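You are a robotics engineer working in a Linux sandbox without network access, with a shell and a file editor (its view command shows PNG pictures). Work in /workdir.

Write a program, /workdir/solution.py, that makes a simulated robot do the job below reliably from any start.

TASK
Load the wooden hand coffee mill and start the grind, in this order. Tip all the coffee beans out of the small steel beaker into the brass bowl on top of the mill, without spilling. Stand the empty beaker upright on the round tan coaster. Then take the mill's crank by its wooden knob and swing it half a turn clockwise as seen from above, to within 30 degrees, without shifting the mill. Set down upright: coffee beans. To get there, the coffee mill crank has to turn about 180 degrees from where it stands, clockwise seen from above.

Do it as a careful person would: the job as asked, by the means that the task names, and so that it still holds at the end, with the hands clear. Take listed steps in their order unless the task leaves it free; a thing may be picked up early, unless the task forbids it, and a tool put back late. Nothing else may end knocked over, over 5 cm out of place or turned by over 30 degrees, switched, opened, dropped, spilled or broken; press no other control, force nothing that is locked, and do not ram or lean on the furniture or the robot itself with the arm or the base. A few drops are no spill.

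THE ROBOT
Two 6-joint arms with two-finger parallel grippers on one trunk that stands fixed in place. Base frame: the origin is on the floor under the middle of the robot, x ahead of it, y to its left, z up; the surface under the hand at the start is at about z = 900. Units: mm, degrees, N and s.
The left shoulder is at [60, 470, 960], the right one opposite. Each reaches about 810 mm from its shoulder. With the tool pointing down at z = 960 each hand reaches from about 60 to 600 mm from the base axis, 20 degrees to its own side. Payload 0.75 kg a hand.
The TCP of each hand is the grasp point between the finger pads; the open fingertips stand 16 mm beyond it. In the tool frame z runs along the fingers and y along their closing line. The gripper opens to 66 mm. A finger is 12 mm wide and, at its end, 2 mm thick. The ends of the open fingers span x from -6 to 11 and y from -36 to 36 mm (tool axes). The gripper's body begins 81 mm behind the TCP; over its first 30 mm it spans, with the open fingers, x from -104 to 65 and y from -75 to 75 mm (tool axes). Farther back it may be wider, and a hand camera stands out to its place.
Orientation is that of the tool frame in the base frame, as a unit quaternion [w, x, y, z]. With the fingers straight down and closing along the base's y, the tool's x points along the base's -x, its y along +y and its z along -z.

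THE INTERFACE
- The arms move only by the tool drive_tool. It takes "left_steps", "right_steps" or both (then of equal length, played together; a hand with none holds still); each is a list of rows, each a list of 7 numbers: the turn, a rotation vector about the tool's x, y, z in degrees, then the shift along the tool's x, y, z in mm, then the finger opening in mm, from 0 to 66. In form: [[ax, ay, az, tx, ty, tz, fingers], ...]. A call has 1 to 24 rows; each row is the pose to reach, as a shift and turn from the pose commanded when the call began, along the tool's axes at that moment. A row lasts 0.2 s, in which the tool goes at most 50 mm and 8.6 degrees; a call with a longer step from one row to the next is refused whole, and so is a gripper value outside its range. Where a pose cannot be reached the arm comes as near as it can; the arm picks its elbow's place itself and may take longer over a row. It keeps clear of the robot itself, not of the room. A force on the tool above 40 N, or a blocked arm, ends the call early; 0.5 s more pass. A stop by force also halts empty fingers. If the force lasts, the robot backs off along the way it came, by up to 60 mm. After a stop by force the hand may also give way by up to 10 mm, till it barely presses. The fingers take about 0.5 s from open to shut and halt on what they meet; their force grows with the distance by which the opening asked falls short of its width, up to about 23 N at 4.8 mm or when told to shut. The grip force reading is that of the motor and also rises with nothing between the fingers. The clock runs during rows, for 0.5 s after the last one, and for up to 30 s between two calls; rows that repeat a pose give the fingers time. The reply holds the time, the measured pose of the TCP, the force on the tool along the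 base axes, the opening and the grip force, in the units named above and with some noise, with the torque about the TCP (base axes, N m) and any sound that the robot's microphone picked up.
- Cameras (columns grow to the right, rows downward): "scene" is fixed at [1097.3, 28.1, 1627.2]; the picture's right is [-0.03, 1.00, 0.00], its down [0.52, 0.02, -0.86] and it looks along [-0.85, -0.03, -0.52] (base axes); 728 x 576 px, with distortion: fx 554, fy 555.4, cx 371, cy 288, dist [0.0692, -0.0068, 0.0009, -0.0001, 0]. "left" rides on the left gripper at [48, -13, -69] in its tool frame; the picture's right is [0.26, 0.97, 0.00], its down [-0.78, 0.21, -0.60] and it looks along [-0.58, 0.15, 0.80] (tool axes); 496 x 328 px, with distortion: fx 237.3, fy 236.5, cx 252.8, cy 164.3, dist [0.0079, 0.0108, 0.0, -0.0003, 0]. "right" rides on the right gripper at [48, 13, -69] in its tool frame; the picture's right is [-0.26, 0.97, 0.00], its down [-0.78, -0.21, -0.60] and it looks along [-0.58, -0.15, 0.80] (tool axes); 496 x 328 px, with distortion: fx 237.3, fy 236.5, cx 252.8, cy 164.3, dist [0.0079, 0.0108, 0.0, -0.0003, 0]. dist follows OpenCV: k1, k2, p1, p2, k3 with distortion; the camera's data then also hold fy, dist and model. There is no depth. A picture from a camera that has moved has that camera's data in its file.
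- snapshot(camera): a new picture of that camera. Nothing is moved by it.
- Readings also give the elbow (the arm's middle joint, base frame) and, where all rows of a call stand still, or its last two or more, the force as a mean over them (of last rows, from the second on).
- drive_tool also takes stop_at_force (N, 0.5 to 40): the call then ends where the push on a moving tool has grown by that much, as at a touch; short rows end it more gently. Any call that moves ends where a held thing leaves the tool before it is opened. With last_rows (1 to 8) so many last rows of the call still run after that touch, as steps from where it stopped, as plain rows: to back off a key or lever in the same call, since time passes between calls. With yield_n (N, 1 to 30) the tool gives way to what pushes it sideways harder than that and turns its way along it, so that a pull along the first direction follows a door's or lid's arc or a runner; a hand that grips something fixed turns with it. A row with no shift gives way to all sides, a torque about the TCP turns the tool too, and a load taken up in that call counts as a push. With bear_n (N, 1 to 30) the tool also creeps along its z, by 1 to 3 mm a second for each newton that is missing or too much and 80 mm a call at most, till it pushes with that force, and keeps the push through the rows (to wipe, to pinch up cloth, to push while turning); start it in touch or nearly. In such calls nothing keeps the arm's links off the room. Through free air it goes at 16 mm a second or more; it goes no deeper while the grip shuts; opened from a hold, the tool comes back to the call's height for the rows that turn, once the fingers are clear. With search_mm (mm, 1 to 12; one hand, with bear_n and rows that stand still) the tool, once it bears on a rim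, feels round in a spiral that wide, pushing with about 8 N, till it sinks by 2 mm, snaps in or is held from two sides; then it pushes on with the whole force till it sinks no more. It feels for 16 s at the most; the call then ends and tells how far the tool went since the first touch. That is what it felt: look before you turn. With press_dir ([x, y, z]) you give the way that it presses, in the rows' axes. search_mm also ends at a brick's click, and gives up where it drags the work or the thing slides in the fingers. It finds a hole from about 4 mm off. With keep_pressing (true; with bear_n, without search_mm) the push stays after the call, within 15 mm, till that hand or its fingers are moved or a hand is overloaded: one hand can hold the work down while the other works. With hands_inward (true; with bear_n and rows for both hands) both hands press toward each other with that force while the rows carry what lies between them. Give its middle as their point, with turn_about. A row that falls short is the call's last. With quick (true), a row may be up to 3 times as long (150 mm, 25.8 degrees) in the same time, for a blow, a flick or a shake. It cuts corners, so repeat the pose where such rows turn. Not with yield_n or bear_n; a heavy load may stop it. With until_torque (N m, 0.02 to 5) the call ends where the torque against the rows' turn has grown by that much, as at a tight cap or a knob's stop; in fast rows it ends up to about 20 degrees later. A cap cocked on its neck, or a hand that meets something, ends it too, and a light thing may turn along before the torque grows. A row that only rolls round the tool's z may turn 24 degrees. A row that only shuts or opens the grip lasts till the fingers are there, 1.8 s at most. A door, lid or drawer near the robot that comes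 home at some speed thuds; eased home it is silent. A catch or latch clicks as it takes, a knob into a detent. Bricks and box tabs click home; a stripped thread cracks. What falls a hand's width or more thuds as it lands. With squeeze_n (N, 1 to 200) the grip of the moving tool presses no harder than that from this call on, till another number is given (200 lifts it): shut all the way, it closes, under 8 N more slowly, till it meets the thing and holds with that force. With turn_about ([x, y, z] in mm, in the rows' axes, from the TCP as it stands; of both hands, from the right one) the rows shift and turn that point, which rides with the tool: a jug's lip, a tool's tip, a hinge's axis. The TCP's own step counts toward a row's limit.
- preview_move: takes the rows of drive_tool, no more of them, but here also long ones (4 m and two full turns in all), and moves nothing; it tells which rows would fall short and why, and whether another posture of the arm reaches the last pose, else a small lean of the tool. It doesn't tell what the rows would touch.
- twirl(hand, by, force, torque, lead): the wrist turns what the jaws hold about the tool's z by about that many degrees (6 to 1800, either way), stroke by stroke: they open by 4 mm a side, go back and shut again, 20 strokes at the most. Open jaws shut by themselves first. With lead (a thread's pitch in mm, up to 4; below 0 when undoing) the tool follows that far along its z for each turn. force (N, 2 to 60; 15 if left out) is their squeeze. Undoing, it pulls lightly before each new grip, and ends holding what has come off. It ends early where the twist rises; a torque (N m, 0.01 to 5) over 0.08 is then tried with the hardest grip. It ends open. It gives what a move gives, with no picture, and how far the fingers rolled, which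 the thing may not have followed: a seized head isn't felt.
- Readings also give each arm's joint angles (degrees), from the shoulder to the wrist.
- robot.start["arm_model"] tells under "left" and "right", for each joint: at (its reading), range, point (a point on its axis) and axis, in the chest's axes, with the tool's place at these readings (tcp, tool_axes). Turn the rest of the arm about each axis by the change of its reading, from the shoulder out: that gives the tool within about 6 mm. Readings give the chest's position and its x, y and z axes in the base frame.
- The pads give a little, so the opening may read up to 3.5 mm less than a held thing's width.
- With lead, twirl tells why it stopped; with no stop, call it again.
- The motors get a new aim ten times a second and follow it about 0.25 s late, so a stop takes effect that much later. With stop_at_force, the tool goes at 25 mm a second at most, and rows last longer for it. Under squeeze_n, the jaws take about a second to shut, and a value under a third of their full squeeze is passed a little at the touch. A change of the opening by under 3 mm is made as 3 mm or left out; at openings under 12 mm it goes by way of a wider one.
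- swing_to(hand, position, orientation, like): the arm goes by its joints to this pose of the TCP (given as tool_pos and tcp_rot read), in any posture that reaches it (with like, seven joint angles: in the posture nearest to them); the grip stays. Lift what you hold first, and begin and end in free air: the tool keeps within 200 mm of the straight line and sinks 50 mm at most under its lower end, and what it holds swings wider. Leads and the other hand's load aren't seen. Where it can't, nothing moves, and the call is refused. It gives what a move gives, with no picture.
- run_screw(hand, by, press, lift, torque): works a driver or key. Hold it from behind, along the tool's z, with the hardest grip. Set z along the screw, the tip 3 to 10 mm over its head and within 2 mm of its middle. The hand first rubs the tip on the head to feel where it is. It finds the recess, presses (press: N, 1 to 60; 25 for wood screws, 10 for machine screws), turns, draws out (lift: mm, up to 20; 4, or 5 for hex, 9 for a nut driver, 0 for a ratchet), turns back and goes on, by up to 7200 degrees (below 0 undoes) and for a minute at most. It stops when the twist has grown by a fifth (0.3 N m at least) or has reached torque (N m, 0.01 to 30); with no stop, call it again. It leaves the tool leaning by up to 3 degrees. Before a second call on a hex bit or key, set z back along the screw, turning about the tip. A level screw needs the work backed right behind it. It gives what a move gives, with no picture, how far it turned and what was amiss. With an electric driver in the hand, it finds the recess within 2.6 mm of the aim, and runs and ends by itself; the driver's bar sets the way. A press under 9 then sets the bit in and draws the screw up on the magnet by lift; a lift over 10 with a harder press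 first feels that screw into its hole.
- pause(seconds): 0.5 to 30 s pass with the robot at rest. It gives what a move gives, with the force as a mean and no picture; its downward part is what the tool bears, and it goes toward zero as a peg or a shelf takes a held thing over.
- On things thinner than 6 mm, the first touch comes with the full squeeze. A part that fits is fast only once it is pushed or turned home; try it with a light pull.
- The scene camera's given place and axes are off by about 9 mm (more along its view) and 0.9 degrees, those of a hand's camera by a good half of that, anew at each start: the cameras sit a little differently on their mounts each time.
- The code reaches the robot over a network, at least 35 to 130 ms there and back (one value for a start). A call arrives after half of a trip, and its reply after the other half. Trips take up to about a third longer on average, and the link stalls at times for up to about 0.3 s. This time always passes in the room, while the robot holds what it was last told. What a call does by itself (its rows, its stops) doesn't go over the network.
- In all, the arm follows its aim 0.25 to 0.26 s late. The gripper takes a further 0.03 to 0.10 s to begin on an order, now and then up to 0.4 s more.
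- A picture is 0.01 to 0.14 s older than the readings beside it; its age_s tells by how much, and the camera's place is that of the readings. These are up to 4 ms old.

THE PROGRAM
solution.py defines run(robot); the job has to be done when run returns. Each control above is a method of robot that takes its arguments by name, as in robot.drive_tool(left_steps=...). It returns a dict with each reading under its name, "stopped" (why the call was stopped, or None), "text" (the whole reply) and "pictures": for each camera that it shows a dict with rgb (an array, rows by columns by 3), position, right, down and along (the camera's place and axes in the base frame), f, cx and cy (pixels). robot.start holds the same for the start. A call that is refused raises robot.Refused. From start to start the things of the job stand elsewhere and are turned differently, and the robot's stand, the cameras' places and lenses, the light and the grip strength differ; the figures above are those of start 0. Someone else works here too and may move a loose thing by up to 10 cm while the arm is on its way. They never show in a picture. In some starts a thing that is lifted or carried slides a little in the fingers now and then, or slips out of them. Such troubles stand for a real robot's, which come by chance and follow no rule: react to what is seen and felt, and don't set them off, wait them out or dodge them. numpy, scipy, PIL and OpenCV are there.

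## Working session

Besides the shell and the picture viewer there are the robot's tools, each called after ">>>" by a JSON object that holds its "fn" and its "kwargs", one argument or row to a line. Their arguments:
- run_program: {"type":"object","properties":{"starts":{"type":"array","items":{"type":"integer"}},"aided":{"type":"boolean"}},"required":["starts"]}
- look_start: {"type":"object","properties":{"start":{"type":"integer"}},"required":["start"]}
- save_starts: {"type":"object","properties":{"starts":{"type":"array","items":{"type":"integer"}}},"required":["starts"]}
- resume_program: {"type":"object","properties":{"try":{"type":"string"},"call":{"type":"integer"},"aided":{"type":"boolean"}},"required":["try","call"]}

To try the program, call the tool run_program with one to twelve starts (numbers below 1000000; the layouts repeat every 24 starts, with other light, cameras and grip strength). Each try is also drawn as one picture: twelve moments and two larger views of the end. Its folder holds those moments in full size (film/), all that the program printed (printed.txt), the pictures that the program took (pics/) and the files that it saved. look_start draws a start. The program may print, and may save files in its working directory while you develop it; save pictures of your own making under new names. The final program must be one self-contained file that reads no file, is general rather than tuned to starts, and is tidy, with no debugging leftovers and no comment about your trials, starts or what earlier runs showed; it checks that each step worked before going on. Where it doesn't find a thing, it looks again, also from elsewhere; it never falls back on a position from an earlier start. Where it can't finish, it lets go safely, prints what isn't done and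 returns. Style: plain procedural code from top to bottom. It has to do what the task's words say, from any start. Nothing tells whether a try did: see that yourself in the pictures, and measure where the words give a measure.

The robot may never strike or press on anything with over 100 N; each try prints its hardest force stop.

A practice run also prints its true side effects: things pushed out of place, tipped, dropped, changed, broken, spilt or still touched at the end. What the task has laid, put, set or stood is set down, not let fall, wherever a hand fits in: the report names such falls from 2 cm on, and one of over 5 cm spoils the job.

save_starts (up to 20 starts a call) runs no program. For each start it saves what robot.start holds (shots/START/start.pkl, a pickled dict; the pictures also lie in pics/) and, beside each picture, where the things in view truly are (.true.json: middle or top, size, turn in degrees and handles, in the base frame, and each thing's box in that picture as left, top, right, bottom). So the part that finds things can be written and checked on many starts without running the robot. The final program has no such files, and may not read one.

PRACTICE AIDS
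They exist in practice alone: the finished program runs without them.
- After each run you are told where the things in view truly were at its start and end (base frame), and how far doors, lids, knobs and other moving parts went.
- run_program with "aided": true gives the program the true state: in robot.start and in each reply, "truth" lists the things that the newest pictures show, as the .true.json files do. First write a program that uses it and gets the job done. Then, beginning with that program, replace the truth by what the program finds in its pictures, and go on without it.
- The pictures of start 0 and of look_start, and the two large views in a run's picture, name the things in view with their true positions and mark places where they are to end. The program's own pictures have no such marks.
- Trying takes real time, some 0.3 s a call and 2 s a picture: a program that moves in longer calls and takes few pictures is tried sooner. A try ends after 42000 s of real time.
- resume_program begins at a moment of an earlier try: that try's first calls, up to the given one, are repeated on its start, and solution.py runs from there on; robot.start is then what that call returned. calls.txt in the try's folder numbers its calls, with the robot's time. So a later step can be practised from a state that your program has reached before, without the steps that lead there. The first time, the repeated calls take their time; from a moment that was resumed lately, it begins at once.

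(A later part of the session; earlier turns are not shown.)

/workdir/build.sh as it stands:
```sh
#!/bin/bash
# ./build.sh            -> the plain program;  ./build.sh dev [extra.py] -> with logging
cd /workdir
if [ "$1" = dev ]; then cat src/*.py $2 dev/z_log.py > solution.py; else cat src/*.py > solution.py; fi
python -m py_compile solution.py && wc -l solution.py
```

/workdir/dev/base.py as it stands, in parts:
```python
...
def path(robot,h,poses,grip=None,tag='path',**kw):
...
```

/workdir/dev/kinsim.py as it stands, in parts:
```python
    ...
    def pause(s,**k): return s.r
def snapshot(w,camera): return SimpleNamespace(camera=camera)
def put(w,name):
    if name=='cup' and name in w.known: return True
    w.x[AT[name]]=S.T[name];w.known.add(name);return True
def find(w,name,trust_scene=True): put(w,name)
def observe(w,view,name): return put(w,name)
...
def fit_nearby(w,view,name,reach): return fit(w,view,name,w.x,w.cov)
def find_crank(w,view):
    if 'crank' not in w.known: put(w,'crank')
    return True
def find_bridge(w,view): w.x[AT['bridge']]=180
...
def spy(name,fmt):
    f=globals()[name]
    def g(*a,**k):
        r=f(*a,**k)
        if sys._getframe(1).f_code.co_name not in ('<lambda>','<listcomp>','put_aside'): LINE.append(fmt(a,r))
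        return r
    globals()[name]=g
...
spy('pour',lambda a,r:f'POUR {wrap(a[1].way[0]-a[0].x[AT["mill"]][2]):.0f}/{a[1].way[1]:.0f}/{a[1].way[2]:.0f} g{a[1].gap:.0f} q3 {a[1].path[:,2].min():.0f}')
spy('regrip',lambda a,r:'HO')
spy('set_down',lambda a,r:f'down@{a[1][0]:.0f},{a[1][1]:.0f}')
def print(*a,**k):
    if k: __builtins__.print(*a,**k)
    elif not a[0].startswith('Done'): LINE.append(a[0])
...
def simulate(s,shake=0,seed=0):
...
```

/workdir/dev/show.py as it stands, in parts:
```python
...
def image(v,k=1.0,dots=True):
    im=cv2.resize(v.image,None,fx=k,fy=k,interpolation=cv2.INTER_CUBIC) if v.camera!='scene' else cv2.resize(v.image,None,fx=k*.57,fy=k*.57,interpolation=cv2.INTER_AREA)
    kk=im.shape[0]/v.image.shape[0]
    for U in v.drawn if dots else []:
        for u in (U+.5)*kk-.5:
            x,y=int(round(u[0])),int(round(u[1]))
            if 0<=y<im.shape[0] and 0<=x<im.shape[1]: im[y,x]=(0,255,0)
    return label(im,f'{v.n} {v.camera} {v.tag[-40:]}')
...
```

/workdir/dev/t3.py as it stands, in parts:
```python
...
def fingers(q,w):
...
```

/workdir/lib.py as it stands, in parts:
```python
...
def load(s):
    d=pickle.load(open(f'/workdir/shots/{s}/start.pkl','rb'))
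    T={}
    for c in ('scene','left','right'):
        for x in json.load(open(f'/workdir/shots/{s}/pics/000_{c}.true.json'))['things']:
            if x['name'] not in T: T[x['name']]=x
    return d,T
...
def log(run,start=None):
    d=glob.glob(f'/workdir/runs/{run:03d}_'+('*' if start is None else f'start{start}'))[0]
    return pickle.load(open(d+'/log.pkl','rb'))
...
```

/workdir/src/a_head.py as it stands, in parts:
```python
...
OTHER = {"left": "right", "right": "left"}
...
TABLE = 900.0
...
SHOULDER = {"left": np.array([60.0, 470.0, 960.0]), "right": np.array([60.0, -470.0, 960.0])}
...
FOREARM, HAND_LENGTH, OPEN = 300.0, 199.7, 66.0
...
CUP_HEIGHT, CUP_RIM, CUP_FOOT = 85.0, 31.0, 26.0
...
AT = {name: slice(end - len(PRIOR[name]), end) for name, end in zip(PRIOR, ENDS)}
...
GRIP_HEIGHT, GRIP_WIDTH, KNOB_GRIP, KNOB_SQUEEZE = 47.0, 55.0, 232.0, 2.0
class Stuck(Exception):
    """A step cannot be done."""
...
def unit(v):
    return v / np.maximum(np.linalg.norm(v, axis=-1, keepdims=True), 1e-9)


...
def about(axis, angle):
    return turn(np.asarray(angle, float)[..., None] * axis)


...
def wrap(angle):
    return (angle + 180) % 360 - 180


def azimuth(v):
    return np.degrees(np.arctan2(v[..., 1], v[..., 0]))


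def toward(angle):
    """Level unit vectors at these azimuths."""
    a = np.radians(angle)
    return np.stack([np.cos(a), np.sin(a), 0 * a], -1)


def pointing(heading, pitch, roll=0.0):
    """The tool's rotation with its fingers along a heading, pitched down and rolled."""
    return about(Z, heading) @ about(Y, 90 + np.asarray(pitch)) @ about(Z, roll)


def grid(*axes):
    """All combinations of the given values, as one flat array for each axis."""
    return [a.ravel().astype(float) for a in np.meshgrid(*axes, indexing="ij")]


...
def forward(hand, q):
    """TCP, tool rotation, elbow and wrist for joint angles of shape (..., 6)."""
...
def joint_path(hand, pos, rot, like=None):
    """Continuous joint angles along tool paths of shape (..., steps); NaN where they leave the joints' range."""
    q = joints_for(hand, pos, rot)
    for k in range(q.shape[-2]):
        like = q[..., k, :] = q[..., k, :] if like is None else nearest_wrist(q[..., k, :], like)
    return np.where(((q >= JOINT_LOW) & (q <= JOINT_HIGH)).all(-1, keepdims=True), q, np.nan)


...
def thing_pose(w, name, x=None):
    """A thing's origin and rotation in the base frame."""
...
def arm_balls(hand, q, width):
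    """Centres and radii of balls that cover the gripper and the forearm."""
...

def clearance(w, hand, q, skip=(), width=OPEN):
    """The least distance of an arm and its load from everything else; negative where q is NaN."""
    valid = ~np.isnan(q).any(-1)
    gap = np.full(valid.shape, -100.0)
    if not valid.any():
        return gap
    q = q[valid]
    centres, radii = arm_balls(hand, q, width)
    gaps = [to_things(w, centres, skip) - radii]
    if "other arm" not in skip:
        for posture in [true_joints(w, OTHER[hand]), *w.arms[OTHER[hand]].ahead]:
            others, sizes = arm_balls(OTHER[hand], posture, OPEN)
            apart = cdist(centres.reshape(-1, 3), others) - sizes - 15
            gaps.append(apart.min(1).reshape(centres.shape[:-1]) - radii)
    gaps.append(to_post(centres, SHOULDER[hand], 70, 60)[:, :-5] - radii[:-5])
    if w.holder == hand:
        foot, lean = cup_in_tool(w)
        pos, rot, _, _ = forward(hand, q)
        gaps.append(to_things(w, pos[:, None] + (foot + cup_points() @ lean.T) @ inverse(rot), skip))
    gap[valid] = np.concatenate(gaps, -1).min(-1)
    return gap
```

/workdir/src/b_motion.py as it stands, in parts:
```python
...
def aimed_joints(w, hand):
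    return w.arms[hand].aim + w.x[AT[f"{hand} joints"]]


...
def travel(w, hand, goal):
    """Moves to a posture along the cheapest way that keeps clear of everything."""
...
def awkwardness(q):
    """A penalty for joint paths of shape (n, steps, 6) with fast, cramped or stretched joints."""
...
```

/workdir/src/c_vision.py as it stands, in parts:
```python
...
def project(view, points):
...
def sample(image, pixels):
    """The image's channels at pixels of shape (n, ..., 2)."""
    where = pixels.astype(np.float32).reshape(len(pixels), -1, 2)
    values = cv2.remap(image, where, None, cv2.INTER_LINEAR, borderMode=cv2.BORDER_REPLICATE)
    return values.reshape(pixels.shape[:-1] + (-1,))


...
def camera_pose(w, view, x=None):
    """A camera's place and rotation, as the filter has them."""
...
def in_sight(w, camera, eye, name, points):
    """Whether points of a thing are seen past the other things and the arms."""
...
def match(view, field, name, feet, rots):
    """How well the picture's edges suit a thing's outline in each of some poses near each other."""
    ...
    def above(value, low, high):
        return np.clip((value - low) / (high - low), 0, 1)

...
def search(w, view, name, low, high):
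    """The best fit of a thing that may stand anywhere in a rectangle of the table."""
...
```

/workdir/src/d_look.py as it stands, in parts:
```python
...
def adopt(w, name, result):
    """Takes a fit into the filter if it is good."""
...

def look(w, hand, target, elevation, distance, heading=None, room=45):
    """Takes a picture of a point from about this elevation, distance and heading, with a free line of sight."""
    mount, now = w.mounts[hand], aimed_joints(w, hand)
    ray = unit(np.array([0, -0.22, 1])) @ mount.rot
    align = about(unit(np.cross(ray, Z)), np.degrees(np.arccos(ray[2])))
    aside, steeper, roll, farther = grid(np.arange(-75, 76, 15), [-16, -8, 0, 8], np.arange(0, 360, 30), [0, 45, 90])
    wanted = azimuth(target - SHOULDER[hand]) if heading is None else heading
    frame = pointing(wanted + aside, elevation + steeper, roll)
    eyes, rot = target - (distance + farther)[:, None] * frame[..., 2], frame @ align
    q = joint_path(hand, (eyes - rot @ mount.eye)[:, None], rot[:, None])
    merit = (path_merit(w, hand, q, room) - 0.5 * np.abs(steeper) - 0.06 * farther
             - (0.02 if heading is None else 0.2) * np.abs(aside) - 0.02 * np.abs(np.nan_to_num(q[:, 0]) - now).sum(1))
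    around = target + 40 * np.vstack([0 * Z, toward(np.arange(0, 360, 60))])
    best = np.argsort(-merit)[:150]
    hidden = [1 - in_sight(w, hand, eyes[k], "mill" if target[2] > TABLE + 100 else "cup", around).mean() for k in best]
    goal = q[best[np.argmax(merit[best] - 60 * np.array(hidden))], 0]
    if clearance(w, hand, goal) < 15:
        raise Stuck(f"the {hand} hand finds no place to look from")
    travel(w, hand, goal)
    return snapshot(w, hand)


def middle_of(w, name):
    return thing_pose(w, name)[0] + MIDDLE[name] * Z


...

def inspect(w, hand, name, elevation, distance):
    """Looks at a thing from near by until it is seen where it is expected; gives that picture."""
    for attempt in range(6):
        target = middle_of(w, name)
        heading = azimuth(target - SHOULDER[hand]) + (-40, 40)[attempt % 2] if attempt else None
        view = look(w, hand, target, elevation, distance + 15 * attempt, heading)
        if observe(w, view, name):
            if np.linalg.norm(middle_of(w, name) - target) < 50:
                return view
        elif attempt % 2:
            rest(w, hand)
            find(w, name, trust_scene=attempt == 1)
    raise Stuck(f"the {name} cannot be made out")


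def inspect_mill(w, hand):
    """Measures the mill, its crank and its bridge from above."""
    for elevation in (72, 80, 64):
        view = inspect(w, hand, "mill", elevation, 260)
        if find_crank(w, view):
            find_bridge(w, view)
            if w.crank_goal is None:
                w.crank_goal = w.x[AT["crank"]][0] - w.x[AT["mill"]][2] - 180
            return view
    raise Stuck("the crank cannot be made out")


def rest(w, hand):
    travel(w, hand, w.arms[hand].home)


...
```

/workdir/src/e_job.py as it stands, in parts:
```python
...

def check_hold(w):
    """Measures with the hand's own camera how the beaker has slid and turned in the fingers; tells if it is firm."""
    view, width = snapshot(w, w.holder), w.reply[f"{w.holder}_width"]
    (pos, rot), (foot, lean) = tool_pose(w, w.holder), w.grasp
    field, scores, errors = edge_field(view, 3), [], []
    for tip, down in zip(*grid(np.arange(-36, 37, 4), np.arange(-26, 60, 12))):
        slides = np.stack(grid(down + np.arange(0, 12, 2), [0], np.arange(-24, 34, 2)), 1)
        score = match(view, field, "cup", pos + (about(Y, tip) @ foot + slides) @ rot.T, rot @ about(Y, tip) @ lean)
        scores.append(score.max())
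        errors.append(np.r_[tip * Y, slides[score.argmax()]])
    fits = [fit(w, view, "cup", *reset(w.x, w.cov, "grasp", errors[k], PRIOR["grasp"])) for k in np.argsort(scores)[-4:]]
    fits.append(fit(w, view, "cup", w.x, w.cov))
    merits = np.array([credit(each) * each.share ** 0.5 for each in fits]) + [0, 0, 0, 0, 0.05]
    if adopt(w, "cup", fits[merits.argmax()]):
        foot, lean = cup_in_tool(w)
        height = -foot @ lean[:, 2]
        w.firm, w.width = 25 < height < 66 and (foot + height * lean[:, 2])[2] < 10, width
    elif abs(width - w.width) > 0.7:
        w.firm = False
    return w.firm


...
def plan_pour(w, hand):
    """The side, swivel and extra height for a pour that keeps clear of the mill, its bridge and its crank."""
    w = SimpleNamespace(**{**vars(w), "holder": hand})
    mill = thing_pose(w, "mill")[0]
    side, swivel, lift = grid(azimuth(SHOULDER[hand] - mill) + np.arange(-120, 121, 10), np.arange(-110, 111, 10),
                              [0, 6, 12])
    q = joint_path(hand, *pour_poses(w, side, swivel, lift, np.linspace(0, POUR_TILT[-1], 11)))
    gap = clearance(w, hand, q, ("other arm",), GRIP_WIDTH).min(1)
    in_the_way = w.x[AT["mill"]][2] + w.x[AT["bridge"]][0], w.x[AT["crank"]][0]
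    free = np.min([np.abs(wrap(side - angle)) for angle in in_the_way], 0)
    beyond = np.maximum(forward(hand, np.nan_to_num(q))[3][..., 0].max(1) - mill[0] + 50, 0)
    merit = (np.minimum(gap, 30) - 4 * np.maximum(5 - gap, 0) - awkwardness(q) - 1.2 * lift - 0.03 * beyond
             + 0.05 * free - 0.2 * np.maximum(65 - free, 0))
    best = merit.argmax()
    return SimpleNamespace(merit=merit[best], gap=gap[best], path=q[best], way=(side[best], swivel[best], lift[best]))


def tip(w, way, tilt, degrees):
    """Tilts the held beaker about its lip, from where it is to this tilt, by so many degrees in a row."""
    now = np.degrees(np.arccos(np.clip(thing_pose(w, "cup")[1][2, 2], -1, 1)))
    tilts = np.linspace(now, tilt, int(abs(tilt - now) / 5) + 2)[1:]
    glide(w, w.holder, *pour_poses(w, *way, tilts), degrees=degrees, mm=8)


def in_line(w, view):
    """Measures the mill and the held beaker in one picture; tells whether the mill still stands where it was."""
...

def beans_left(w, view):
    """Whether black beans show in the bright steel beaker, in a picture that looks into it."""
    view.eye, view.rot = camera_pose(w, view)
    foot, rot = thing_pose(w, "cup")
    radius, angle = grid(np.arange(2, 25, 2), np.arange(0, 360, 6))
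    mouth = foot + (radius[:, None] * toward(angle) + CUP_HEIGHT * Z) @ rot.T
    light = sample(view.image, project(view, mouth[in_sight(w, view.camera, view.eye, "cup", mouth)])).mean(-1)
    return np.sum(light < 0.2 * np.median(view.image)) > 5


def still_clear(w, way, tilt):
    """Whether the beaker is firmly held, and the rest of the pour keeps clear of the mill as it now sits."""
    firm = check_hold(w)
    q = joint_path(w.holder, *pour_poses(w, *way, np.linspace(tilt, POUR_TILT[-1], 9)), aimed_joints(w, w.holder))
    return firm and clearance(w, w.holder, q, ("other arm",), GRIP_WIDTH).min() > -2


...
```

```bash
cd /workdir && cat > dev/t25.py <<'E'
exec(open('/workdir/dev/kinsim.py').read().split("if __name__")[0])
_pour=pour
def pour(w,plan):
    h=w.holder;m=thing_pose(w,'mill')[0];P=__builtins__.print
    P('mill',m,w.x[AT['mill']][2],'way',plan.way,'gap',plan.gap)
    p,R,e,wr=forward(h,plan.path);P('tcp',p[::2]);P('wrist',wr[::2]);P('q',plan.path[::2])
    P('clear',clearance(w,h,plan.path,("other arm",),GRIP_WIDTH),'open',clearance(w,h,plan.path,("other arm",)))
    raise KeyboardInterrupt
for s in (10,19):
    try: simulate(s)
    except KeyboardInterrupt: pass
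E
python dev/t25.py
```

```text
mill [544. -64. 900.] -10.0 way (np.float64(-60.0086305172114), np.float64(60.0), np.float64(0.0)) gap 6.572204325965686
tcp [[ 614.5 -186.1 1072.8]
 [ 610.4 -179.1 1083.3]
 [ 594.9 -152.1 1094.6]
 [ 582.6 -130.9 1099.6]
 [ 575.1 -117.8 1109.8]
 [ 566.1 -102.3 1118. ]]
wrist [[ 522.5 -345.3 1150.8]
 [ 496.7 -300.6 1193.7]
 [ 454.5 -227.5 1215.1]
 [ 416.2 -161.  1205.7]
 [ 388.2 -112.6 1180.1]
 [ 368.8  -78.9 1138.2]]
q [[ 15.1  25.7  74.6  67.6  44.7 -81.2]
 [ 21.2  22.4  71.7  35.9  38.  -71.7]
 [ 31.6  21.   69.7  -4.5  36.5 -53.2]
 [ 40.9  22.9  68.5 -40.1  42.2 -40.4]
 [ 47.4  26.3  68.1 -66.7  50.3 -38.1]
 [ 51.7  30.3  69.5 -89.2  58.  -40.3]]
clear [ 6.6 10.4 13.1 17.3 21.4 11.6  8.4  7.5  7.9  7.6  6.9] open [ 1.8  5.7  8.6 16.1 18.3  8.7  6.   5.3  7.3  7.6  6.9]
mill [498. 112. 900.] -9.0 way (np.float64(240.73909849808962), np.float64(50.0), np.float64(0.0)) gap 5.359298794006634
tcp [[ 429.1  -11.  1072.8]
 [ 433.1   -3.9 1083.3]
 [ 448.3   23.2 1094.6]
 [ 460.2   44.6 1099.6]
 [ 467.6   57.8 1109.8]
 [ 476.4   73.5 1118. ]]
wrist [[ 248.5  -45.3 1150.8]
 [ 275.     2.1 1205.2]
 [ 319.9   82.2 1235.8]
 [ 362.7  158.6 1231.4]
 [ 395.8  217.6 1205.6]
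 [ 419.9  260.7 1158.3]]
q [[-69.9  43.3  44.2  66.4  82.4 -84. ]
 [-65.3  33.8  50.7  47.7  72.7 -93.5]
 [-56.2  22.   64.2  26.4  56.3 -97.4]
 [-45.8  14.8  75.8  -4.2  40.8 -88.6]
 [-36.9  12.3  84.4 -47.6  35.  -65.4]
 [-30.2  13.3  92.1 -89.6  41.9 -43. ]]
clear [49.3 48.7 47.1 35.2 22.9 15.7 11.7  9.9  8.3  7.9  5.4] open [45.6 45.1 44.2 35.2 22.9 14.3 11.7  9.9  8.3  7.9  6.7]
```

```bash
cd /workdir && python - <<'E'
p='src/a_head.py';s=open(p).read()
s=s.replace("def clearance(w, hand, q, skip=(), width=OPEN):","def clearance(w, hand, q, skip=()):")
s=s.replace("    centres, radii = arm_balls(hand, q, width)\n    gaps = [to_things","    centres, radii = arm_balls(hand, q, GRIP_WIDTH if w.holder == hand else OPEN)\n    gaps = [to_things")
open(p,'w').write(s)

p='src/d_look.py';s=open(p).read()
a=s.index('def look(w, hand');b=s.index('def middle_of')
s=s[:a]+'''def look(w, hand, target, elevation, distance, heading=None):
    """Takes a picture of a point from about this elevation, distance and heading, with a free line of sight."""
    mount, now = w.mounts[hand], aimed_joints(w, hand)
    ray = unit(np.array([0, -0.22, 1])) @ mount.rot
    align = about(unit(np.cross(ray, Z)), np.degrees(np.arccos(ray[2])))
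    facing, steeper, roll, farther = grid(azimuth(target - SHOULDER[hand]) + np.arange(-105, 106, 15), [-16, -8, 0, 8],
                                          np.arange(0, 360, 30), [0, 45, 90])
    frame = pointing(facing, elevation + steeper, roll)
    eyes, rot = target - (distance + farther)[:, None] * frame[..., 2], frame @ align
    q = joint_path(hand, (eyes - rot @ mount.eye)[:, None], rot[:, None])
    gap = clearance(w, hand, q[:, 0])
    aside = 0.02 * np.abs(facing - facing.mean()) if heading is None else 0.2 * np.abs(wrap(facing - heading))
    merit = (np.minimum(gap, 45) - 200 * (gap < 15) - awkwardness(q) - 0.5 * np.abs(steeper) - 0.06 * farther - aside
             - 0.02 * np.abs(np.nan_to_num(q[:, 0]) - now).sum(1))
    around = target + 40 * np.vstack([0 * Z, toward(np.arange(0, 360, 60))])
    few = np.argsort(-merit)[:150]
    hidden = [1 - in_sight(w, hand, eyes[k], "mill" if target[2] > TABLE + 100 else "cup", around).mean() for k in few]
    best = few[np.argmax(merit[few] - 60 * np.array(hidden))]
    if gap[best] < 15:
        raise Stuck(f"the {hand} hand finds no place to look from")
    travel(w, hand, q[best, 0])
    return snapshot(w, hand)


'''+s[b:]
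a=s.index('def inspect(w, hand');b=s.index('def rest(w, hand)')
s=s[:a]+'''def inspect(w, hand, name, elevation, distance):
    """Looks at a thing from near by until it is seen where it is expected; gives that picture."""
    for attempt in range(6):
        target = middle_of(w, name)
        heading = azimuth(target - SHOULDER[hand]) + (-40, 40)[attempt % 2] if attempt else None
        view = look(w, hand, target, elevation, distance + 15 * attempt, heading)
        if observe(w, view, name):
            if np.linalg.norm(middle_of(w, name) - target) < 50:
                return view
        elif attempt % 2:
            rest(w, hand)
            find(w, name, trust_scene=attempt == 1)
    raise Stuck(f"the {name} cannot be made out")


def inspect_mill(w, hand):
    """Measures the mill, its crank and its bridge from above."""
    for elevation, distance in ((72, 270), (60, 300), (84, 300), (50, 270)):
        view = inspect(w, hand, "mill", elevation, distance)
        if find_crank(w, view):
            find_bridge(w, view)
            if w.crank_goal is None:
                w.crank_goal = w.x[AT["crank"]][0] - w.x[AT["mill"]][2] - 180
            return view
    raise Stuck("the crank cannot be made out")


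'''+s[b:]
open(p,'w').write(s)

p='src/e_job.py';s=open(p).read()
s=s.replace(', ("other arm",), GRIP_WIDTH)',', ("other arm",))')
a=s.index('def beans_left(w, view):');b=s.index('def still_clear')
s=s[:a]+'''def looks_empty(w, way):
    """Shows the inside of the beaker to the other hand's camera: black beans would stand out from the bright steel."""
    watcher = OTHER[w.holder]
    tip(w, way, 45, 4)
    view, (foot, rot) = snapshot(w, watcher), thing_pose(w, "cup")
    if unit(view.eye - foot) @ rot[:, 2] < 0.85:
        tip(w, way, 0, 5)
        view = look(w, watcher, thing_pose(w, "cup")[0] + CUP_HEIGHT * Z, 82, 220)
    adopt(w, "cup", fit_nearby(w, view, "cup", 15))
    (view.eye, view.rot), (foot, rot) = camera_pose(w, view), thing_pose(w, "cup")
    radius, angle = grid(np.arange(2, 25, 2), np.arange(0, 360, 6))
    mouth = foot + (radius[:, None] * toward(angle) + CUP_HEIGHT * Z) @ rot.T
    light = sample(view.image, project(view, mouth)).mean(-1)
    return np.mean(light < 0.2 * np.median(view.image)) < 0.01


'''+s[b:]
s=s.replace('''        check_hold(w)
        tip(w, plan.way, 45, 4)
        check_hold(w)
        view = snapshot(w, watcher)
        in_line(w, view)
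        return not beans_left(w, view)
''','''        check_hold(w)
        return looks_empty(w, plan.way)
''')
open(p,'w').write(s)
p='dev/kinsim.py';s=open(p).read()
s=s.replace("def snapshot(w,camera): return SimpleNamespace(camera=camera)","""def snapshot(w,camera):
    v=SimpleNamespace(camera=camera,image=np.ones((9,9,3),np.float32),focal=1,centre=0,dist=np.zeros(5))
    if camera!='scene': v.eye,v.rot=camera_pose(w,v)
    return v""")
s=s.replace("spy('regrip'","spy('looks_empty',lambda a,r:'up' if thing_pose(a[0],'cup')[1][2,2]>.9 else '')\nspy('regrip'")
open(p,'w').write(s)
E
cat > dev/t26.py <<'E'
exec(open('/workdir/dev/off.py').read())
for d in sorted(glob.glob('/workdir/runs/0[1-9]*_start*')):
    tag=d.split('/')[-1]
    if int(tag[:3]) not in eval(sys.argv[1]): continue
    out=[]
    for v in pickle.load(open(d+'/log.pkl','rb'))[1]:
        w=v.state
        if not('pour' in v.tag or 'empty' in v.tag) or v.camera==w.holder: continue
        v.image=v.image.astype(np.float32)/140;v.fingers=v.fingers.astype(np.float32)
        adopt(w,"cup",fit_nearby(w,v,"cup",15));(v.eye,v.rot),(foot,rot)=camera_pose(w,v),thing_pose(w,"cup")
        c=unit(v.eye-foot)@rot[:,2]
        if abs(rot[2,2]-.7)>.15 and 'empty' not in v.tag: continue
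        radius,angle=grid(np.arange(2,25,2),np.arange(0,360,6))
        light=sample(v.image,project(v,foot+(radius[:,None]*toward(angle)+CUP_HEIGHT*Z)@rot.T)).mean(-1)/np.median(v.image)
        out.append(f'[{v.n} cos {c:.2f} p1 {np.percentile(light,1):.2f} med {np.median(light):.2f}]')
    print(tag,*out)
E
python dev/t26.py 17,18,19; ./kin.sh | grep -E "Trouble|STUCK|swing|up\||Error|^19"
```

```text
017_start0 [8 cos 0.99 p1 0.02 med 0.26]
017_start2 [9 cos 0.94 p1 0.02 med 0.26] [11 cos 0.96 p1 0.52 med 0.68]
017_start3 [8 cos 1.00 p1 0.01 med 0.07] [10 cos 1.00 p1 0.67 med 0.98]
018_start1 [14 cos 1.00 p1 0.01 med 0.06] [16 cos 1.00 p1 0.65 med 0.95]
018_start4 [8 cos 1.00 p1 0.02 med 0.10] [10 cos 1.00 p1 0.78 med 1.14]
018_start5 [9 cos 1.00 p1 0.02 med 0.06] [11 cos 1.00 p1 0.74 med 1.10]
018_start6 [11 cos 1.00 p1 0.01 med 0.05] [13 cos 1.00 p1 0.66 med 0.96]
018_start7 [10 cos 0.99 p1 0.01 med 0.06] [12 cos 0.99 p1 0.62 med 0.86]
018_start8 [8 cos 0.98 p1 0.03 med 0.15] [10 cos 0.97 p1 0.65 med 0.76]
019_start0 [19 cos 1.00 p1 0.00 med 0.06] [26 cos 1.00 p1 0.70 med 1.05]
019_start2 [12 cos 0.95 p1 0.02 med 0.26] [19 cos 0.96 p1 0.60 med 0.72]
019_start6 [13 cos 1.00 p1 0.01 med 0.05] [20 cos 1.00 p1 0.66 med 0.95]
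10 gripR 27 0/23|pourR 5|pourL -47|[swing r gap 7 ends 66 7]||POUR -50/60/0 g7 q3 68|setR 23|setL 25|[swing r gap 7 ends 7 124]|down@478,123|R7/22|R12/39|R12/39|R13/39|R15/38 | gap 11 n 98
19 gripR 26 0/23|pourR -29|pourL -0|gripL 26 0/23|HO|pourL -0|pourR -29|up|POUR -110/50/0 g5 q3 44|setL 24|setR 22|down@331,205|L16/60|L16/60|L15/60 | gap 29 n 97
```

```bash
cd /workdir && ./build.sh dev && cat > dev/sum.py <<'E'
"""one line a try: what was unusual"""
import sys,glob,re,pickle,numpy as np
for d in sorted(glob.glob(f'/workdir/runs/{int(sys.argv[1]):03d}_start*'),key=lambda d:int(d.split('start')[1])):
    T=open(d+'/log.txt').read().splitlines();out=[];pic=''
    w=[];strokes=0;grips=0;last=None;low=1
    for l in T:
        m=re.match(r'\s+picture (\d+) (\w+) (\S+)',l)
        if m: pic=f"#{m[1]}{m[2][0]}:{m[3].split('/')[-1] if not m[3].endswith('look') else m[3].split('/')[0]}"
        m=re.match(r'\s+FAIL (\w+) (q\S+)',l)
        if m: out.append(f'F{m[1]}{m[2][2:]}{pic}')
        m=re.match(r'\s+adopt (\w+) q(\S+).* moved \[([^]]*)\]',l)
        if m:
            mv=np.linalg.norm([float(a) for a in m[3].split()])
            if 14<mv<250 and m[1]!='crank': out.append(f'M{m[1]}{mv:.0f}{pic}')
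            e=re.search(r'err \[([^]]*)\]',l)
            if e and np.linalg.norm([float(a) for a in e[1].split()])>13 and 'scene' not in pic and 's:' not in pic: out.append(f'E{m[1]}{np.linalg.norm([float(a) for a in e[1].split()]):.0f}{pic}')
        if 'stopped=' in l: out.append('STOP'+l.split()[0]+(':left' if 'held thin' in l else ':'+l.split('stopped=')[1][-45:]))
        if 'sound' in l: out.append('SOUND'+l.split()[0]+l.split('sound')[1][:30])
        if 'set_fingers' in l and 'pick_cup/set_fingers' in l: grips+=1
        if 'stroke/set_fingers' in l: strokes+=.5
        if 'Traceback' in l: out.append('CRASH')
        m=re.search(r' w([\d.]+) g([\d.]+)',l)
        if m and 40<float(m[1])<63:
            if not w or abs(float(m[1])-w[-1])>.45: w.append(float(m[1]))
            g=m[2] if len(w)==1 else g
    n=[l.split()[0] for l in T if l[0].isdigit()][-1]
    print(d.split('start')[1],f'n{n} grips{grips} strokes{strokes:.0f} g{g} w',*w,'|',*out[:14])
E
python dev/sum.py 19
```

```text
1539 solution.py
0 n213 grips3 strokes4 g23.1 w 54.4 55.7 56.3 54.4 56.0 54.4 53.1 52.5 51.5 | Mcup32#7r:check_hold Mcup29#11r:check_hold Fcup.44#16r:check_hold
2 n151 grips1 strokes3 g31.9 w 54.5 53.8 53.2 | Fcrank.43#3l:inspect_mill Fcoaster.52#21l:stand_on_coaster
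6 n154 grips1 strokes3 g32.7 w 54.5 52.6 | Fcup.55#5r:pick_cup
```

>>> {"fn": "run_program", "kwargs": {
  "starts": [9,10,11,12,13,14,15,16,17,18,19,20],
  "aided": true
}}

```text
start 9: the program ran to its end; ended at 530 s after 327 calls; force stops 0; side effects: none; picture: runs/020_start9/film.png
truly, at the start (base frame, mm): coffee bean cup middle [492.0, -229.0, 943.0], turned 179.0 degrees; coffee mill middle [503.0, 7.0, 992.0], turned 71.0 degrees; coaster middle [500.0, 177.0, 903.0], turned 128.0 degrees; coffee mill crank middle [550.0, 35.0, 1113.0], turned to 40.0 degrees (shut 0.0, open 360.0); egg cup middle [380.0, -518.0, 924.0], turned 90.0 degrees; kitchen scale tare button middle [619.0, 445.0, 919.0], slid to -0.0 (shut 0.0, open 2.0); wooden spoon middle [610.0, -540.0, 908.0], turned -87.0 degrees; water jug middle [631.0, -292.0, 975.0], turned -100.0 degrees
truly, at the end (base frame, mm): coffee bean cup middle [503.0, 178.0, 950.0], turned -118.0 degrees; coffee mill middle [503.0, 7.0, 992.0], turned 71.0 degrees; coaster middle [500.0, 177.0, 904.0], turned 128.0 degrees; coffee mill crank middle [458.0, -24.0, 1114.0], turned to 216.6 degrees (shut 0.0, open 360.0); egg cup middle [380.0, -518.0, 924.0], turned 90.0 degrees; wooden spoon middle [610.0, -540.0, 908.0], turned -87.0 degrees; water jug middle [631.0, -292.0, 975.0], turned -100.0 degrees
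truly, parts that move: coffee mill crank turns from 0 (shut) to 360 (open) degrees: 40 at the start, 40 to 216.6 on the way, 216.6 at the end; kitchen scale tare button slides from 0 (shut) to 2 (open) mm: -0 at the start, -0 to -0 on the way, -0 at the end; soda maker button slides from 0 (shut) to 12 (open) mm: -0 at the start, -0 to -0 on the way, -0 at the end
Done: the beans are in the mill, the beaker stands on the coaster and the crank is turned.

start 10: the program ran to its end; ended at 309 s after 180 calls; force stops 0; side effects: none; picture: runs/020_start10/film.png
truly, at the start (base frame, mm): coffee bean cup middle [454.0, -337.0, 943.0], turned -59.0 degrees; coffee mill middle [544.0, -64.0, 992.0], turned 80.0 degrees; coaster middle [478.0, 123.0, 903.0], turned -93.0 degrees; coffee mill crank middle [586.0, -29.0, 1113.0], turned to 40.0 degrees (shut 0.0, open 360.0); egg cup middle [380.0, -675.0, 924.0], turned 90.0 degrees; water jug middle [631.0, -442.0, 975.0], turned -100.0 degrees; kitchen scale tare button middle [619.0, 295.0, 919.0], slid to -0.0 (shut 0.0, open 2.0)
truly, at the end (base frame, mm): coffee bean cup middle [485.0, 115.0, 950.0], turned -47.0 degrees; coffee mill middle [544.0, -64.0, 992.0], turned 80.0 degrees; coaster middle [478.0, 123.0, 904.0], turned -93.0 degrees; coffee mill crank middle [504.0, -101.0, 1114.0], turned to 217.2 degrees (shut 0.0, open 360.0); egg cup middle [380.0, -675.0, 924.0], turned 90.0 degrees; water jug middle [631.0, -442.0, 975.0], turned -100.0 degrees; kitchen scale tare button middle [619.0, 295.0, 919.0], slid to -0.0 (shut 0.0, open 2.0)
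truly, parts that move: coffee mill crank turns from 0 (shut) to 360 (open) degrees: 40 at the start, 40 to 217.2 on the way, 217.2 at the end; kitchen scale tare button slides from 0 (shut) to 2 (open) mm: -0 at the start, -0 to -0 on the way, -0 at the end; soda maker button slides from 0 (shut) to 12 (open) mm: -0 at the start, -0 to -0 on the way, -0 at the end
Done: the beans are in the mill, the beaker stands on the coaster and the crank is turned.

start 11: the program ran to its end; ended at 267 s after 161 calls; force stops 0; side effects: none; picture: runs/020_start11/film.png
truly, at the start (base frame, mm): coffee bean cup middle [462.0, -416.0, 943.0], turned 8.0 degrees; coffee mill middle [469.0, -15.0, 992.0], turned 79.0 degrees; coaster middle [291.0, 13.0, 903.0], turned -94.0 degrees; coffee mill crank middle [512.0, 19.0, 1113.0], turned to 40.0 degrees (shut 0.0, open 360.0); egg cup middle [330.0, -640.0, 924.0], turned 90.0 degrees; water jug middle [581.0, -442.0, 975.0], turned -100.0 degrees; wooden spoon middle [560.0, -690.0, 908.0], turned -87.0 degrees
truly, at the end (base frame, mm): coffee bean cup middle [289.0, 15.0, 950.0], turned 69.0 degrees; coffee mill middle [469.0, -15.0, 992.0], turned 78.0 degrees; coaster middle [291.0, 13.0, 904.0], turned -94.0 degrees; coffee mill crank middle [428.0, -51.0, 1114.0], turned to 217.0 degrees (shut 0.0, open 360.0); egg cup middle [330.0, -640.0, 924.0], turned 90.0 degrees; water jug middle [581.0, -442.0, 975.0], turned -100.0 degrees; wooden spoon middle [560.0, -690.0, 908.0], turned -87.0 degrees
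truly, parts that move: coffee mill crank turns from 0 (shut) to 360 (open) degrees: 40 at the start, 40 to 217 on the way, 217 at the end; kitchen scale tare button slides from 0 (shut) to 2 (open) mm: -0 at the start, -0 to -0 on the way, -0 at the end; soda maker button slides from 0 (shut) to 12 (open) mm: -0 at the start, -0 to -0 on the way, -0 at the end
Done: the beans are in the mill, the beaker stands on the coaster and the crank is turned.

start 12: the program ran to its end; ended at 382 s after 239 calls; force stops 0; side effects: none; picture: runs/020_start12/film.png
truly, at the start (base frame, mm): coffee bean cup middle [278.0, -285.0, 943.0], turned -168.0 degrees; coffee mill middle [410.0, -45.0, 992.0], turned 99.0 degrees; coaster middle [312.0, 261.0, 903.0], turned 77.0 degrees; coffee mill crank middle [438.0, 2.0, 1113.0], turned to 40.0 degrees (shut 0.0, open 360.0); egg cup middle [270.0, -550.0, 924.0], turned 90.0 degrees; water jug middle [581.0, -442.0, 975.0], turned -100.0 degrees; kitchen scale tare button middle [569.0, 295.0, 919.0], slid to -0.0 (shut 0.0, open 2.0); wooden spoon middle [560.0, -690.0, 908.0], turned -87.0 degrees; kitchen scale middle [655.0, 350.0, 909.0], turned -90.0 degrees
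truly, at the end (base frame, mm): coffee bean cup middle [314.0, 261.0, 950.0], turned -20.0 degrees; coffee mill middle [410.0, -45.0, 992.0], turned 99.0 degrees; coaster middle [312.0, 261.0, 904.0], turned 77.0 degrees; coffee mill crank middle [386.0, -94.0, 1114.0], turned to 215.3 degrees (shut 0.0, open 360.0); egg cup middle [270.0, -550.0, 924.0], turned 90.0 degrees; water jug middle [581.0, -442.0, 975.0], turned -100.0 degrees; kitchen scale tare button middle [569.0, 295.0, 919.0], slid to -0.0 (shut 0.0, open 2.0); wooden spoon middle [560.0, -690.0, 908.0], turned -87.0 degrees
truly, parts that move: coffee mill crank turns from 0 (shut) to 360 (open) degrees: 40 at the start, 40 to 215.3 on the way, 215.3 at the end; kitchen scale tare button slides from 0 (shut) to 2 (open) mm: -0 at the start, -0 to -0 on the way, -0 at the end
Done: the beans are in the mill, the beaker stands on the coaster and the crank is turned.

start 13: the program ran to its end; ended at 331 s after 201 calls; force stops 0; side effects: none; picture: runs/020_start13/film.png
truly, at the start (base frame, mm): coffee bean cup middle [509.0, -310.0, 943.0], turned -32.0 degrees; coffee mill middle [510.0, -64.0, 992.0], turned 70.0 degrees; coaster middle [445.0, 233.0, 903.0], turned -47.0 degrees; coffee mill crank middle [557.0, -37.0, 1113.0], turned to 40.0 degrees (shut 0.0, open 360.0); egg cup middle [380.0, -561.0, 924.0], turned 90.0 degrees; water jug middle [631.0, -492.0, 975.0], turned -100.0 degrees
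truly, at the end (base frame, mm): coffee bean cup middle [444.0, 228.0, 950.0], turned 38.0 degrees; coffee mill middle [510.0, -64.0, 992.0], turned 70.0 degrees; coaster middle [445.0, 233.0, 904.0], turned -48.0 degrees; coffee mill crank middle [465.0, -95.0, 1114.0], turned to 215.8 degrees (shut 0.0, open 360.0); egg cup middle [380.0, -561.0, 924.0], turned 90.0 degrees; water jug middle [631.0, -492.0, 975.0], turned -100.0 degrees
truly, parts that move: coffee mill crank turns from 0 (shut) to 360 (open) degrees: 40 at the start, 40 to 215.8 on the way, 215.8 at the end; kitchen scale tare button slides from 0 (shut) to 2 (open) mm: -0 at the start, -0 to -0 on the way, -0 at the end; soda maker button slides from 0 (shut) to 12 (open) mm: -0 at the start, -0 to -0 on the way, -0 at the end
Done: the beans are in the mill, the beaker stands on the coaster and the crank is turned.

start 14: the program ran to its end; ended at 249 s after 151 calls; force stops 0; side effects: none; picture: runs/020_start14/film.png
truly, at the start (base frame, mm): coffee bean cup middle [330.0, -320.0, 943.0], turned 28.0 degrees; coffee mill middle [409.0, -53.0, 992.0], turned 85.0 degrees; coaster middle [374.0, 132.0, 903.0], turned -3.0 degrees; coffee mill crank middle [448.0, -15.0, 1113.0], turned to 40.0 degrees (shut 0.0, open 360.0); egg cup middle [330.0, -598.0, 924.0], turned 90.0 degrees; water jug middle [581.0, -442.0, 975.0], turned -100.0 degrees; kitchen scale tare button middle [569.0, 295.0, 919.0], slid to -0.0 (shut 0.0, open 2.0); wooden spoon middle [560.0, -690.0, 908.0], turned -87.0 degrees; kitchen scale middle [655.0, 350.0, 909.0], turned -90.0 degrees
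truly, at the end (base frame, mm): coffee bean cup middle [374.0, 127.0, 950.0], turned 97.0 degrees; coffee mill middle [409.0, -53.0, 992.0], turned 85.0 degrees; coaster middle [374.0, 132.0, 904.0], turned -3.0 degrees; coffee mill crank middle [374.0, -95.0, 1114.0], turned to 214.6 degrees (shut 0.0, open 360.0); egg cup middle [330.0, -598.0, 924.0], turned 90.0 degrees; water jug middle [581.0, -442.0, 975.0], turned -100.0 degrees; kitchen scale tare button middle [569.0, 295.0, 919.0], slid to -0.0 (shut 0.0, open 2.0); wooden spoon middle [560.0, -690.0, 908.0], turned -87.0 degrees
truly, parts that move: coffee mill crank turns from 0 (shut) to 360 (open) degrees: 40 at the start, 40 to 214.6 on the way, 214.6 at the end; kitchen scale tare button slides from 0 (shut) to 2 (open) mm: -0 at the start, -0 to -0 on the way, -0 at the end
Done: the beans are in the mill, the beaker stands on the coaster and the crank is turned.

start 15: the program ran to its end; ended at 280 s after 163 calls; force stops 0; side effects: none; picture: runs/020_start15/film.png
truly, at the start (base frame, mm): coffee bean cup middle [355.0, -347.0, 943.0], turned 48.0 degrees; coffee mill middle [501.0, -37.0, 992.0], turned 72.0 degrees; coaster middle [392.0, 166.0, 903.0], turned 66.0 degrees; coffee mill crank middle [547.0, -8.0, 1113.0], turned to 40.0 degrees (shut 0.0, open 360.0); egg cup middle [380.0, -633.0, 924.0], turned 90.0 degrees; water jug middle [631.0, -392.0, 975.0], turned -100.0 degrees; kitchen scale tare button middle [619.0, 345.0, 919.0], slid to -0.0 (shut 0.0, open 2.0); wooden spoon middle [610.0, -640.0, 908.0], turned -87.0 degrees
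truly, at the end (base frame, mm): coffee bean cup middle [391.0, 169.0, 950.0], turned 168.0 degrees; coffee mill middle [501.0, -37.0, 992.0], turned 72.0 degrees; coaster middle [392.0, 166.0, 904.0], turned 66.0 degrees; coffee mill crank middle [458.0, -70.0, 1114.0], turned to 214.1 degrees (shut 0.0, open 360.0); egg cup middle [380.0, -633.0, 924.0], turned 90.0 degrees; water jug middle [631.0, -392.0, 975.0], turned -100.0 degrees; kitchen scale tare button middle [619.0, 345.0, 919.0], slid to -0.0 (shut 0.0, open 2.0); wooden spoon middle [610.0, -640.0, 908.0], turned -87.0 degrees
truly, parts that move: coffee mill crank turns from 0 (shut) to 360 (open) degrees: 40 at the start, 39.7 to 214.1 on the way, 214.1 at the end; kitchen scale tare button slides from 0 (shut) to 2 (open) mm: -0 at the start, -0 to -0 on the way, -0 at the end; soda maker button slides from 0 (shut) to 12 (open) mm: -0 at the start, -0 to -0 on the way, -0 at the end
Done: the beans are in the mill, the beaker stands on the coaster and the crank is turned.

start 16: the program ran to its end; ended at 304 s after 180 calls; force stops 0; side effects: none; picture: runs/020_start16/film.png
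truly, at the start (base frame, mm): coffee bean cup middle [341.0, -185.0, 943.0], turned 50.0 degrees; coffee mill middle [482.0, -18.0, 992.0], turned 88.0 degrees; coaster middle [321.0, 89.0, 903.0], turned 26.0 degrees; coffee mill crank middle [519.0, 22.0, 1113.0], turned to 40.0 degrees (shut 0.0, open 360.0); egg cup middle [330.0, -580.0, 924.0], turned 90.0 degrees; kitchen scale tare button middle [569.0, 395.0, 919.0], slid to -0.0 (shut 0.0, open 2.0); water jug middle [581.0, -342.0, 975.0], turned -100.0 degrees; wooden spoon middle [560.0, -590.0, 908.0], turned -87.0 degrees; kitchen scale middle [655.0, 450.0, 909.0], turned -90.0 degrees
truly, at the end (base frame, mm): coffee bean cup middle [327.0, 83.0, 950.0], turned 70.0 degrees; coffee mill middle [482.0, -18.0, 992.0], turned 88.0 degrees; coaster middle [321.0, 89.0, 904.0], turned 26.0 degrees; coffee mill crank middle [447.0, -60.0, 1114.0], turned to 217.5 degrees (shut 0.0, open 360.0); egg cup middle [330.0, -580.0, 924.0], turned 90.0 degrees; kitchen scale tare button middle [569.0, 395.0, 919.0], slid to -0.0 (shut 0.0, open 2.0); water jug middle [581.0, -342.0, 975.0], turned -100.0 degrees; wooden spoon middle [560.0, -590.0, 908.0], turned -87.0 degrees; kitchen scale middle [655.0, 450.0, 909.0], turned -90.0 degrees
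truly, parts that move: coffee mill crank turns from 0 (shut) to 360 (open) degrees: 40 at the start, 40 to 217.5 on the way, 217.5 at the end; kitchen scale tare button slides from 0 (shut) to 2 (open) mm: -0 at the start, -0 to -0 on the way, -0 at the end; soda maker button slides from 0 (shut) to 12 (open) mm: -0 at the start, -0 to -0 on the way, -0 at the end
Done: the beans are in the mill, the beaker stands on the coaster and the crank is turned.

start 17: the program ran to its end; ended at 294 s after 178 calls; force stops 0; side effects: none; picture: runs/020_start17/film.png
truly, at the start (base frame, mm): coffee bean cup middle [317.0, -283.0, 943.0], turned -55.0 degrees; coffee mill middle [458.0, -82.0, 992.0], turned 66.0 degrees; coaster middle [498.0, 102.0, 903.0], turned -86.0 degrees; coffee mill crank middle [507.0, -58.0, 1113.0], turned to 40.0 degrees (shut 0.0, open 360.0); egg cup middle [330.0, -616.0, 924.0], turned 90.0 degrees; water jug middle [581.0, -392.0, 975.0], turned -100.0 degrees; kitchen scale tare button middle [569.0, 345.0, 919.0], slid to -0.0 (shut 0.0, open 2.0); wooden spoon middle [560.0, -640.0, 908.0], turned -87.0 degrees; kitchen scale middle [655.0, 400.0, 909.0], turned -90.0 degrees
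truly, at the end (base frame, mm): coffee bean cup middle [492.0, 113.0, 950.0], turned 67.0 degrees; coffee mill middle [458.0, -82.0, 992.0], turned 66.0 degrees; coaster middle [498.0, 102.0, 904.0], turned -86.0 degrees; coffee mill crank middle [413.0, -113.0, 1114.0], turned to 211.5 degrees (shut 0.0, open 360.0); egg cup middle [330.0, -616.0, 924.0], turned 90.0 degrees; water jug middle [581.0, -392.0, 975.0], turned -100.0 degrees; kitchen scale tare button middle [569.0, 345.0, 919.0], slid to -0.0 (shut 0.0, open 2.0); wooden spoon middle [560.0, -640.0, 908.0], turned -87.0 degrees; kitchen scale middle [655.0, 400.0, 909.0], turned -90.0 degrees
truly, parts that move: coffee mill crank turns from 0 (shut) to 360 (open) degrees: 40 at the start, 40 to 211.5 on the way, 211.5 at the end; kitchen scale tare button slides from 0 (shut) to 2 (open) mm: -0 at the start, -0 to -0 on the way, -0 at the end; soda maker button slides from 0 (shut) to 12 (open) mm: -0 at the start, -0 to -0 on the way, -0 at the end
Done: the beans are in the mill, the beaker stands on the coaster and the crank is turned.

start 18: the program ran to its end; ended at 538 s after 316 calls; force stops 0; side effects: none; picture: runs/020_start18/film.png
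truly, at the start (base frame, mm): coffee bean cup middle [317.0, -223.0, 943.0], turned -103.0 degrees; coffee mill middle [498.0, 33.0, 992.0], turned 87.0 degrees; coaster middle [416.0, 217.0, 903.0], turned 170.0 degrees; coffee mill crank middle [535.0, 73.0, 1113.0], turned to 40.0 degrees (shut 0.0, open 360.0); egg cup middle [330.0, -493.0, 924.0], turned 90.0 degrees; kitchen scale tare button middle [569.0, 395.0, 919.0], slid to -0.0 (shut 0.0, open 2.0); water jug middle [581.0, -342.0, 975.0], turned -100.0 degrees; wooden spoon middle [560.0, -590.0, 908.0], turned -87.0 degrees; kitchen scale middle [655.0, 450.0, 909.0], turned -90.0 degrees
truly, at the end (base frame, mm): coffee bean cup middle [418.0, 219.0, 950.0], turned 17.0 degrees; coffee mill middle [498.0, 33.0, 992.0], turned 87.0 degrees; coaster middle [416.0, 217.0, 904.0], turned 170.0 degrees; coffee mill crank middle [463.0, -9.0, 1113.0], turned to 217.2 degrees (shut 0.0, open 360.0); egg cup middle [330.0, -493.0, 924.0], turned 90.0 degrees; water jug middle [581.0, -342.0, 975.0], turned -100.0 degrees; kitchen scale tare button middle [569.0, 395.0, 919.0], slid to -0.0 (shut 0.0, open 2.0); wooden spoon middle [560.0, -590.0, 908.0], turned -87.0 degrees; kitchen scale middle [655.0, 450.0, 909.0], turned -90.0 degrees
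truly, parts that move: coffee mill crank turns from 0 (shut) to 360 (open) degrees: 40 at the start, 40 to 217.2 on the way, 217.2 at the end; kitchen scale tare button slides from 0 (shut) to 2 (open) mm: -0 at the start, -0 to -0 on the way, -0 at the end; front pasta roll turns from 0 (shut) to 360 (open) degrees: 0 at the start, 0 to 0 on the way, 0 at the end; soda maker button slides from 0 (shut) to 12 (open) mm: -0 at the start, -0 to -0 on the way, -0 at the end
Done: the beans are in the mill, the beaker stands on the coaster and the crank is turned.

start 19: the program ran to its end; ended at 336 s after 215 calls; force stops 0; side effects: none; picture: runs/020_start19/film.png
truly, at the start (base frame, mm): coffee bean cup middle [369.0, -223.0, 943.0], turned -54.0 degrees; coffee mill middle [498.0, 112.0, 992.0], turned 81.0 degrees; coaster middle [331.0, 205.0, 903.0], turned -19.0 degrees; coffee mill crank middle [539.0, 148.0, 1113.0], turned to 40.0 degrees (shut 0.0, open 360.0); egg cup middle [330.0, -499.0, 924.0], turned 90.0 degrees; water jug middle [581.0, -342.0, 975.0], turned -100.0 degrees; kitchen scale tare button middle [569.0, 395.0, 919.0], slid to -0.0 (shut 0.0, open 2.0); wooden spoon middle [560.0, -590.0, 908.0], turned -87.0 degrees; kitchen scale middle [655.0, 450.0, 909.0], turned -90.0 degrees
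truly, at the end (base frame, mm): coffee bean cup middle [332.0, 205.0, 950.0], turned 57.0 degrees; coffee mill middle [498.0, 112.0, 992.0], turned 81.0 degrees; coaster middle [331.0, 205.0, 904.0], turned -19.0 degrees; coffee mill crank middle [456.0, 77.0, 1114.0], turned to 220.8 degrees (shut 0.0, open 360.0); egg cup middle [330.0, -499.0, 924.0], turned 90.0 degrees; kitchen scale tare button middle [569.0, 395.0, 919.0], slid to -0.0 (shut 0.0, open 2.0); water jug middle [581.0, -342.0, 975.0], turned -100.0 degrees; wooden spoon middle [560.0, -590.0, 908.0], turned -87.0 degrees; kitchen scale middle [655.0, 450.0, 909.0], turned -90.0 degrees
truly, parts that move: coffee mill crank turns from 0 (shut) to 360 (open) degrees: 40 at the start, 40 to 220.8 on the way, 220.8 at the end; kitchen scale tare button slides from 0 (shut) to 2 (open) mm: -0 at the start, -0 to -0 on the way, -0 at the end; soda maker button slides from 0 (shut) to 12 (open) mm: -0 at the start, -0 to -0 on the way, -0 at the end
Done: the beans are in the mill, the beaker stands on the coaster and the crank is turned.

start 20: the program ran to its end; ended at 464 s after 275 calls; force stops 0; side effects: none; picture: runs/020_start20/film.png
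truly, at the start (base frame, mm): coffee bean cup middle [490.0, -185.0, 943.0], turned -32.0 degrees; coffee mill middle [555.0, -50.0, 992.0], turned 90.0 degrees; coaster middle [420.0, 74.0, 903.0], turned -178.0 degrees; coffee mill crank middle [590.0, -8.0, 1113.0], turned to 40.0 degrees (shut 0.0, open 360.0); egg cup middle [415.0, -600.0, 924.0], turned 90.0 degrees; water jug middle [631.0, -492.0, 975.0], turned -100.0 degrees
truly, at the end (base frame, mm): coffee bean cup middle [422.0, 67.0, 950.0], turned -9.0 degrees; coffee mill middle [555.0, -50.0, 992.0], turned 90.0 degrees; coaster middle [420.0, 74.0, 904.0], turned -178.0 degrees; coffee mill crank middle [521.0, -92.0, 1114.0], turned to 218.9 degrees (shut 0.0, open 360.0); egg cup middle [415.0, -600.0, 924.0], turned 90.0 degrees; water jug middle [631.0, -492.0, 975.0], turned -100.0 degrees
truly, parts that move: coffee mill crank turns from 0 (shut) to 360 (open) degrees: 40 at the start, 39.7 to 218.9 on the way, 218.9 at the end; kitchen scale tare button slides from 0 (shut) to 2 (open) mm: -0 at the start, -0 to -0 on the way, -0 at the end; soda maker button slides from 0 (shut) to 12 (open) mm: -0 at the start, -0 to -0 on the way, -0 at the end
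Trouble while trying to stand the beaker on the coaster: the right arm cannot reach.
Done: the beans are in the mill, the beaker stands on the coaster and the crank is turned.
```

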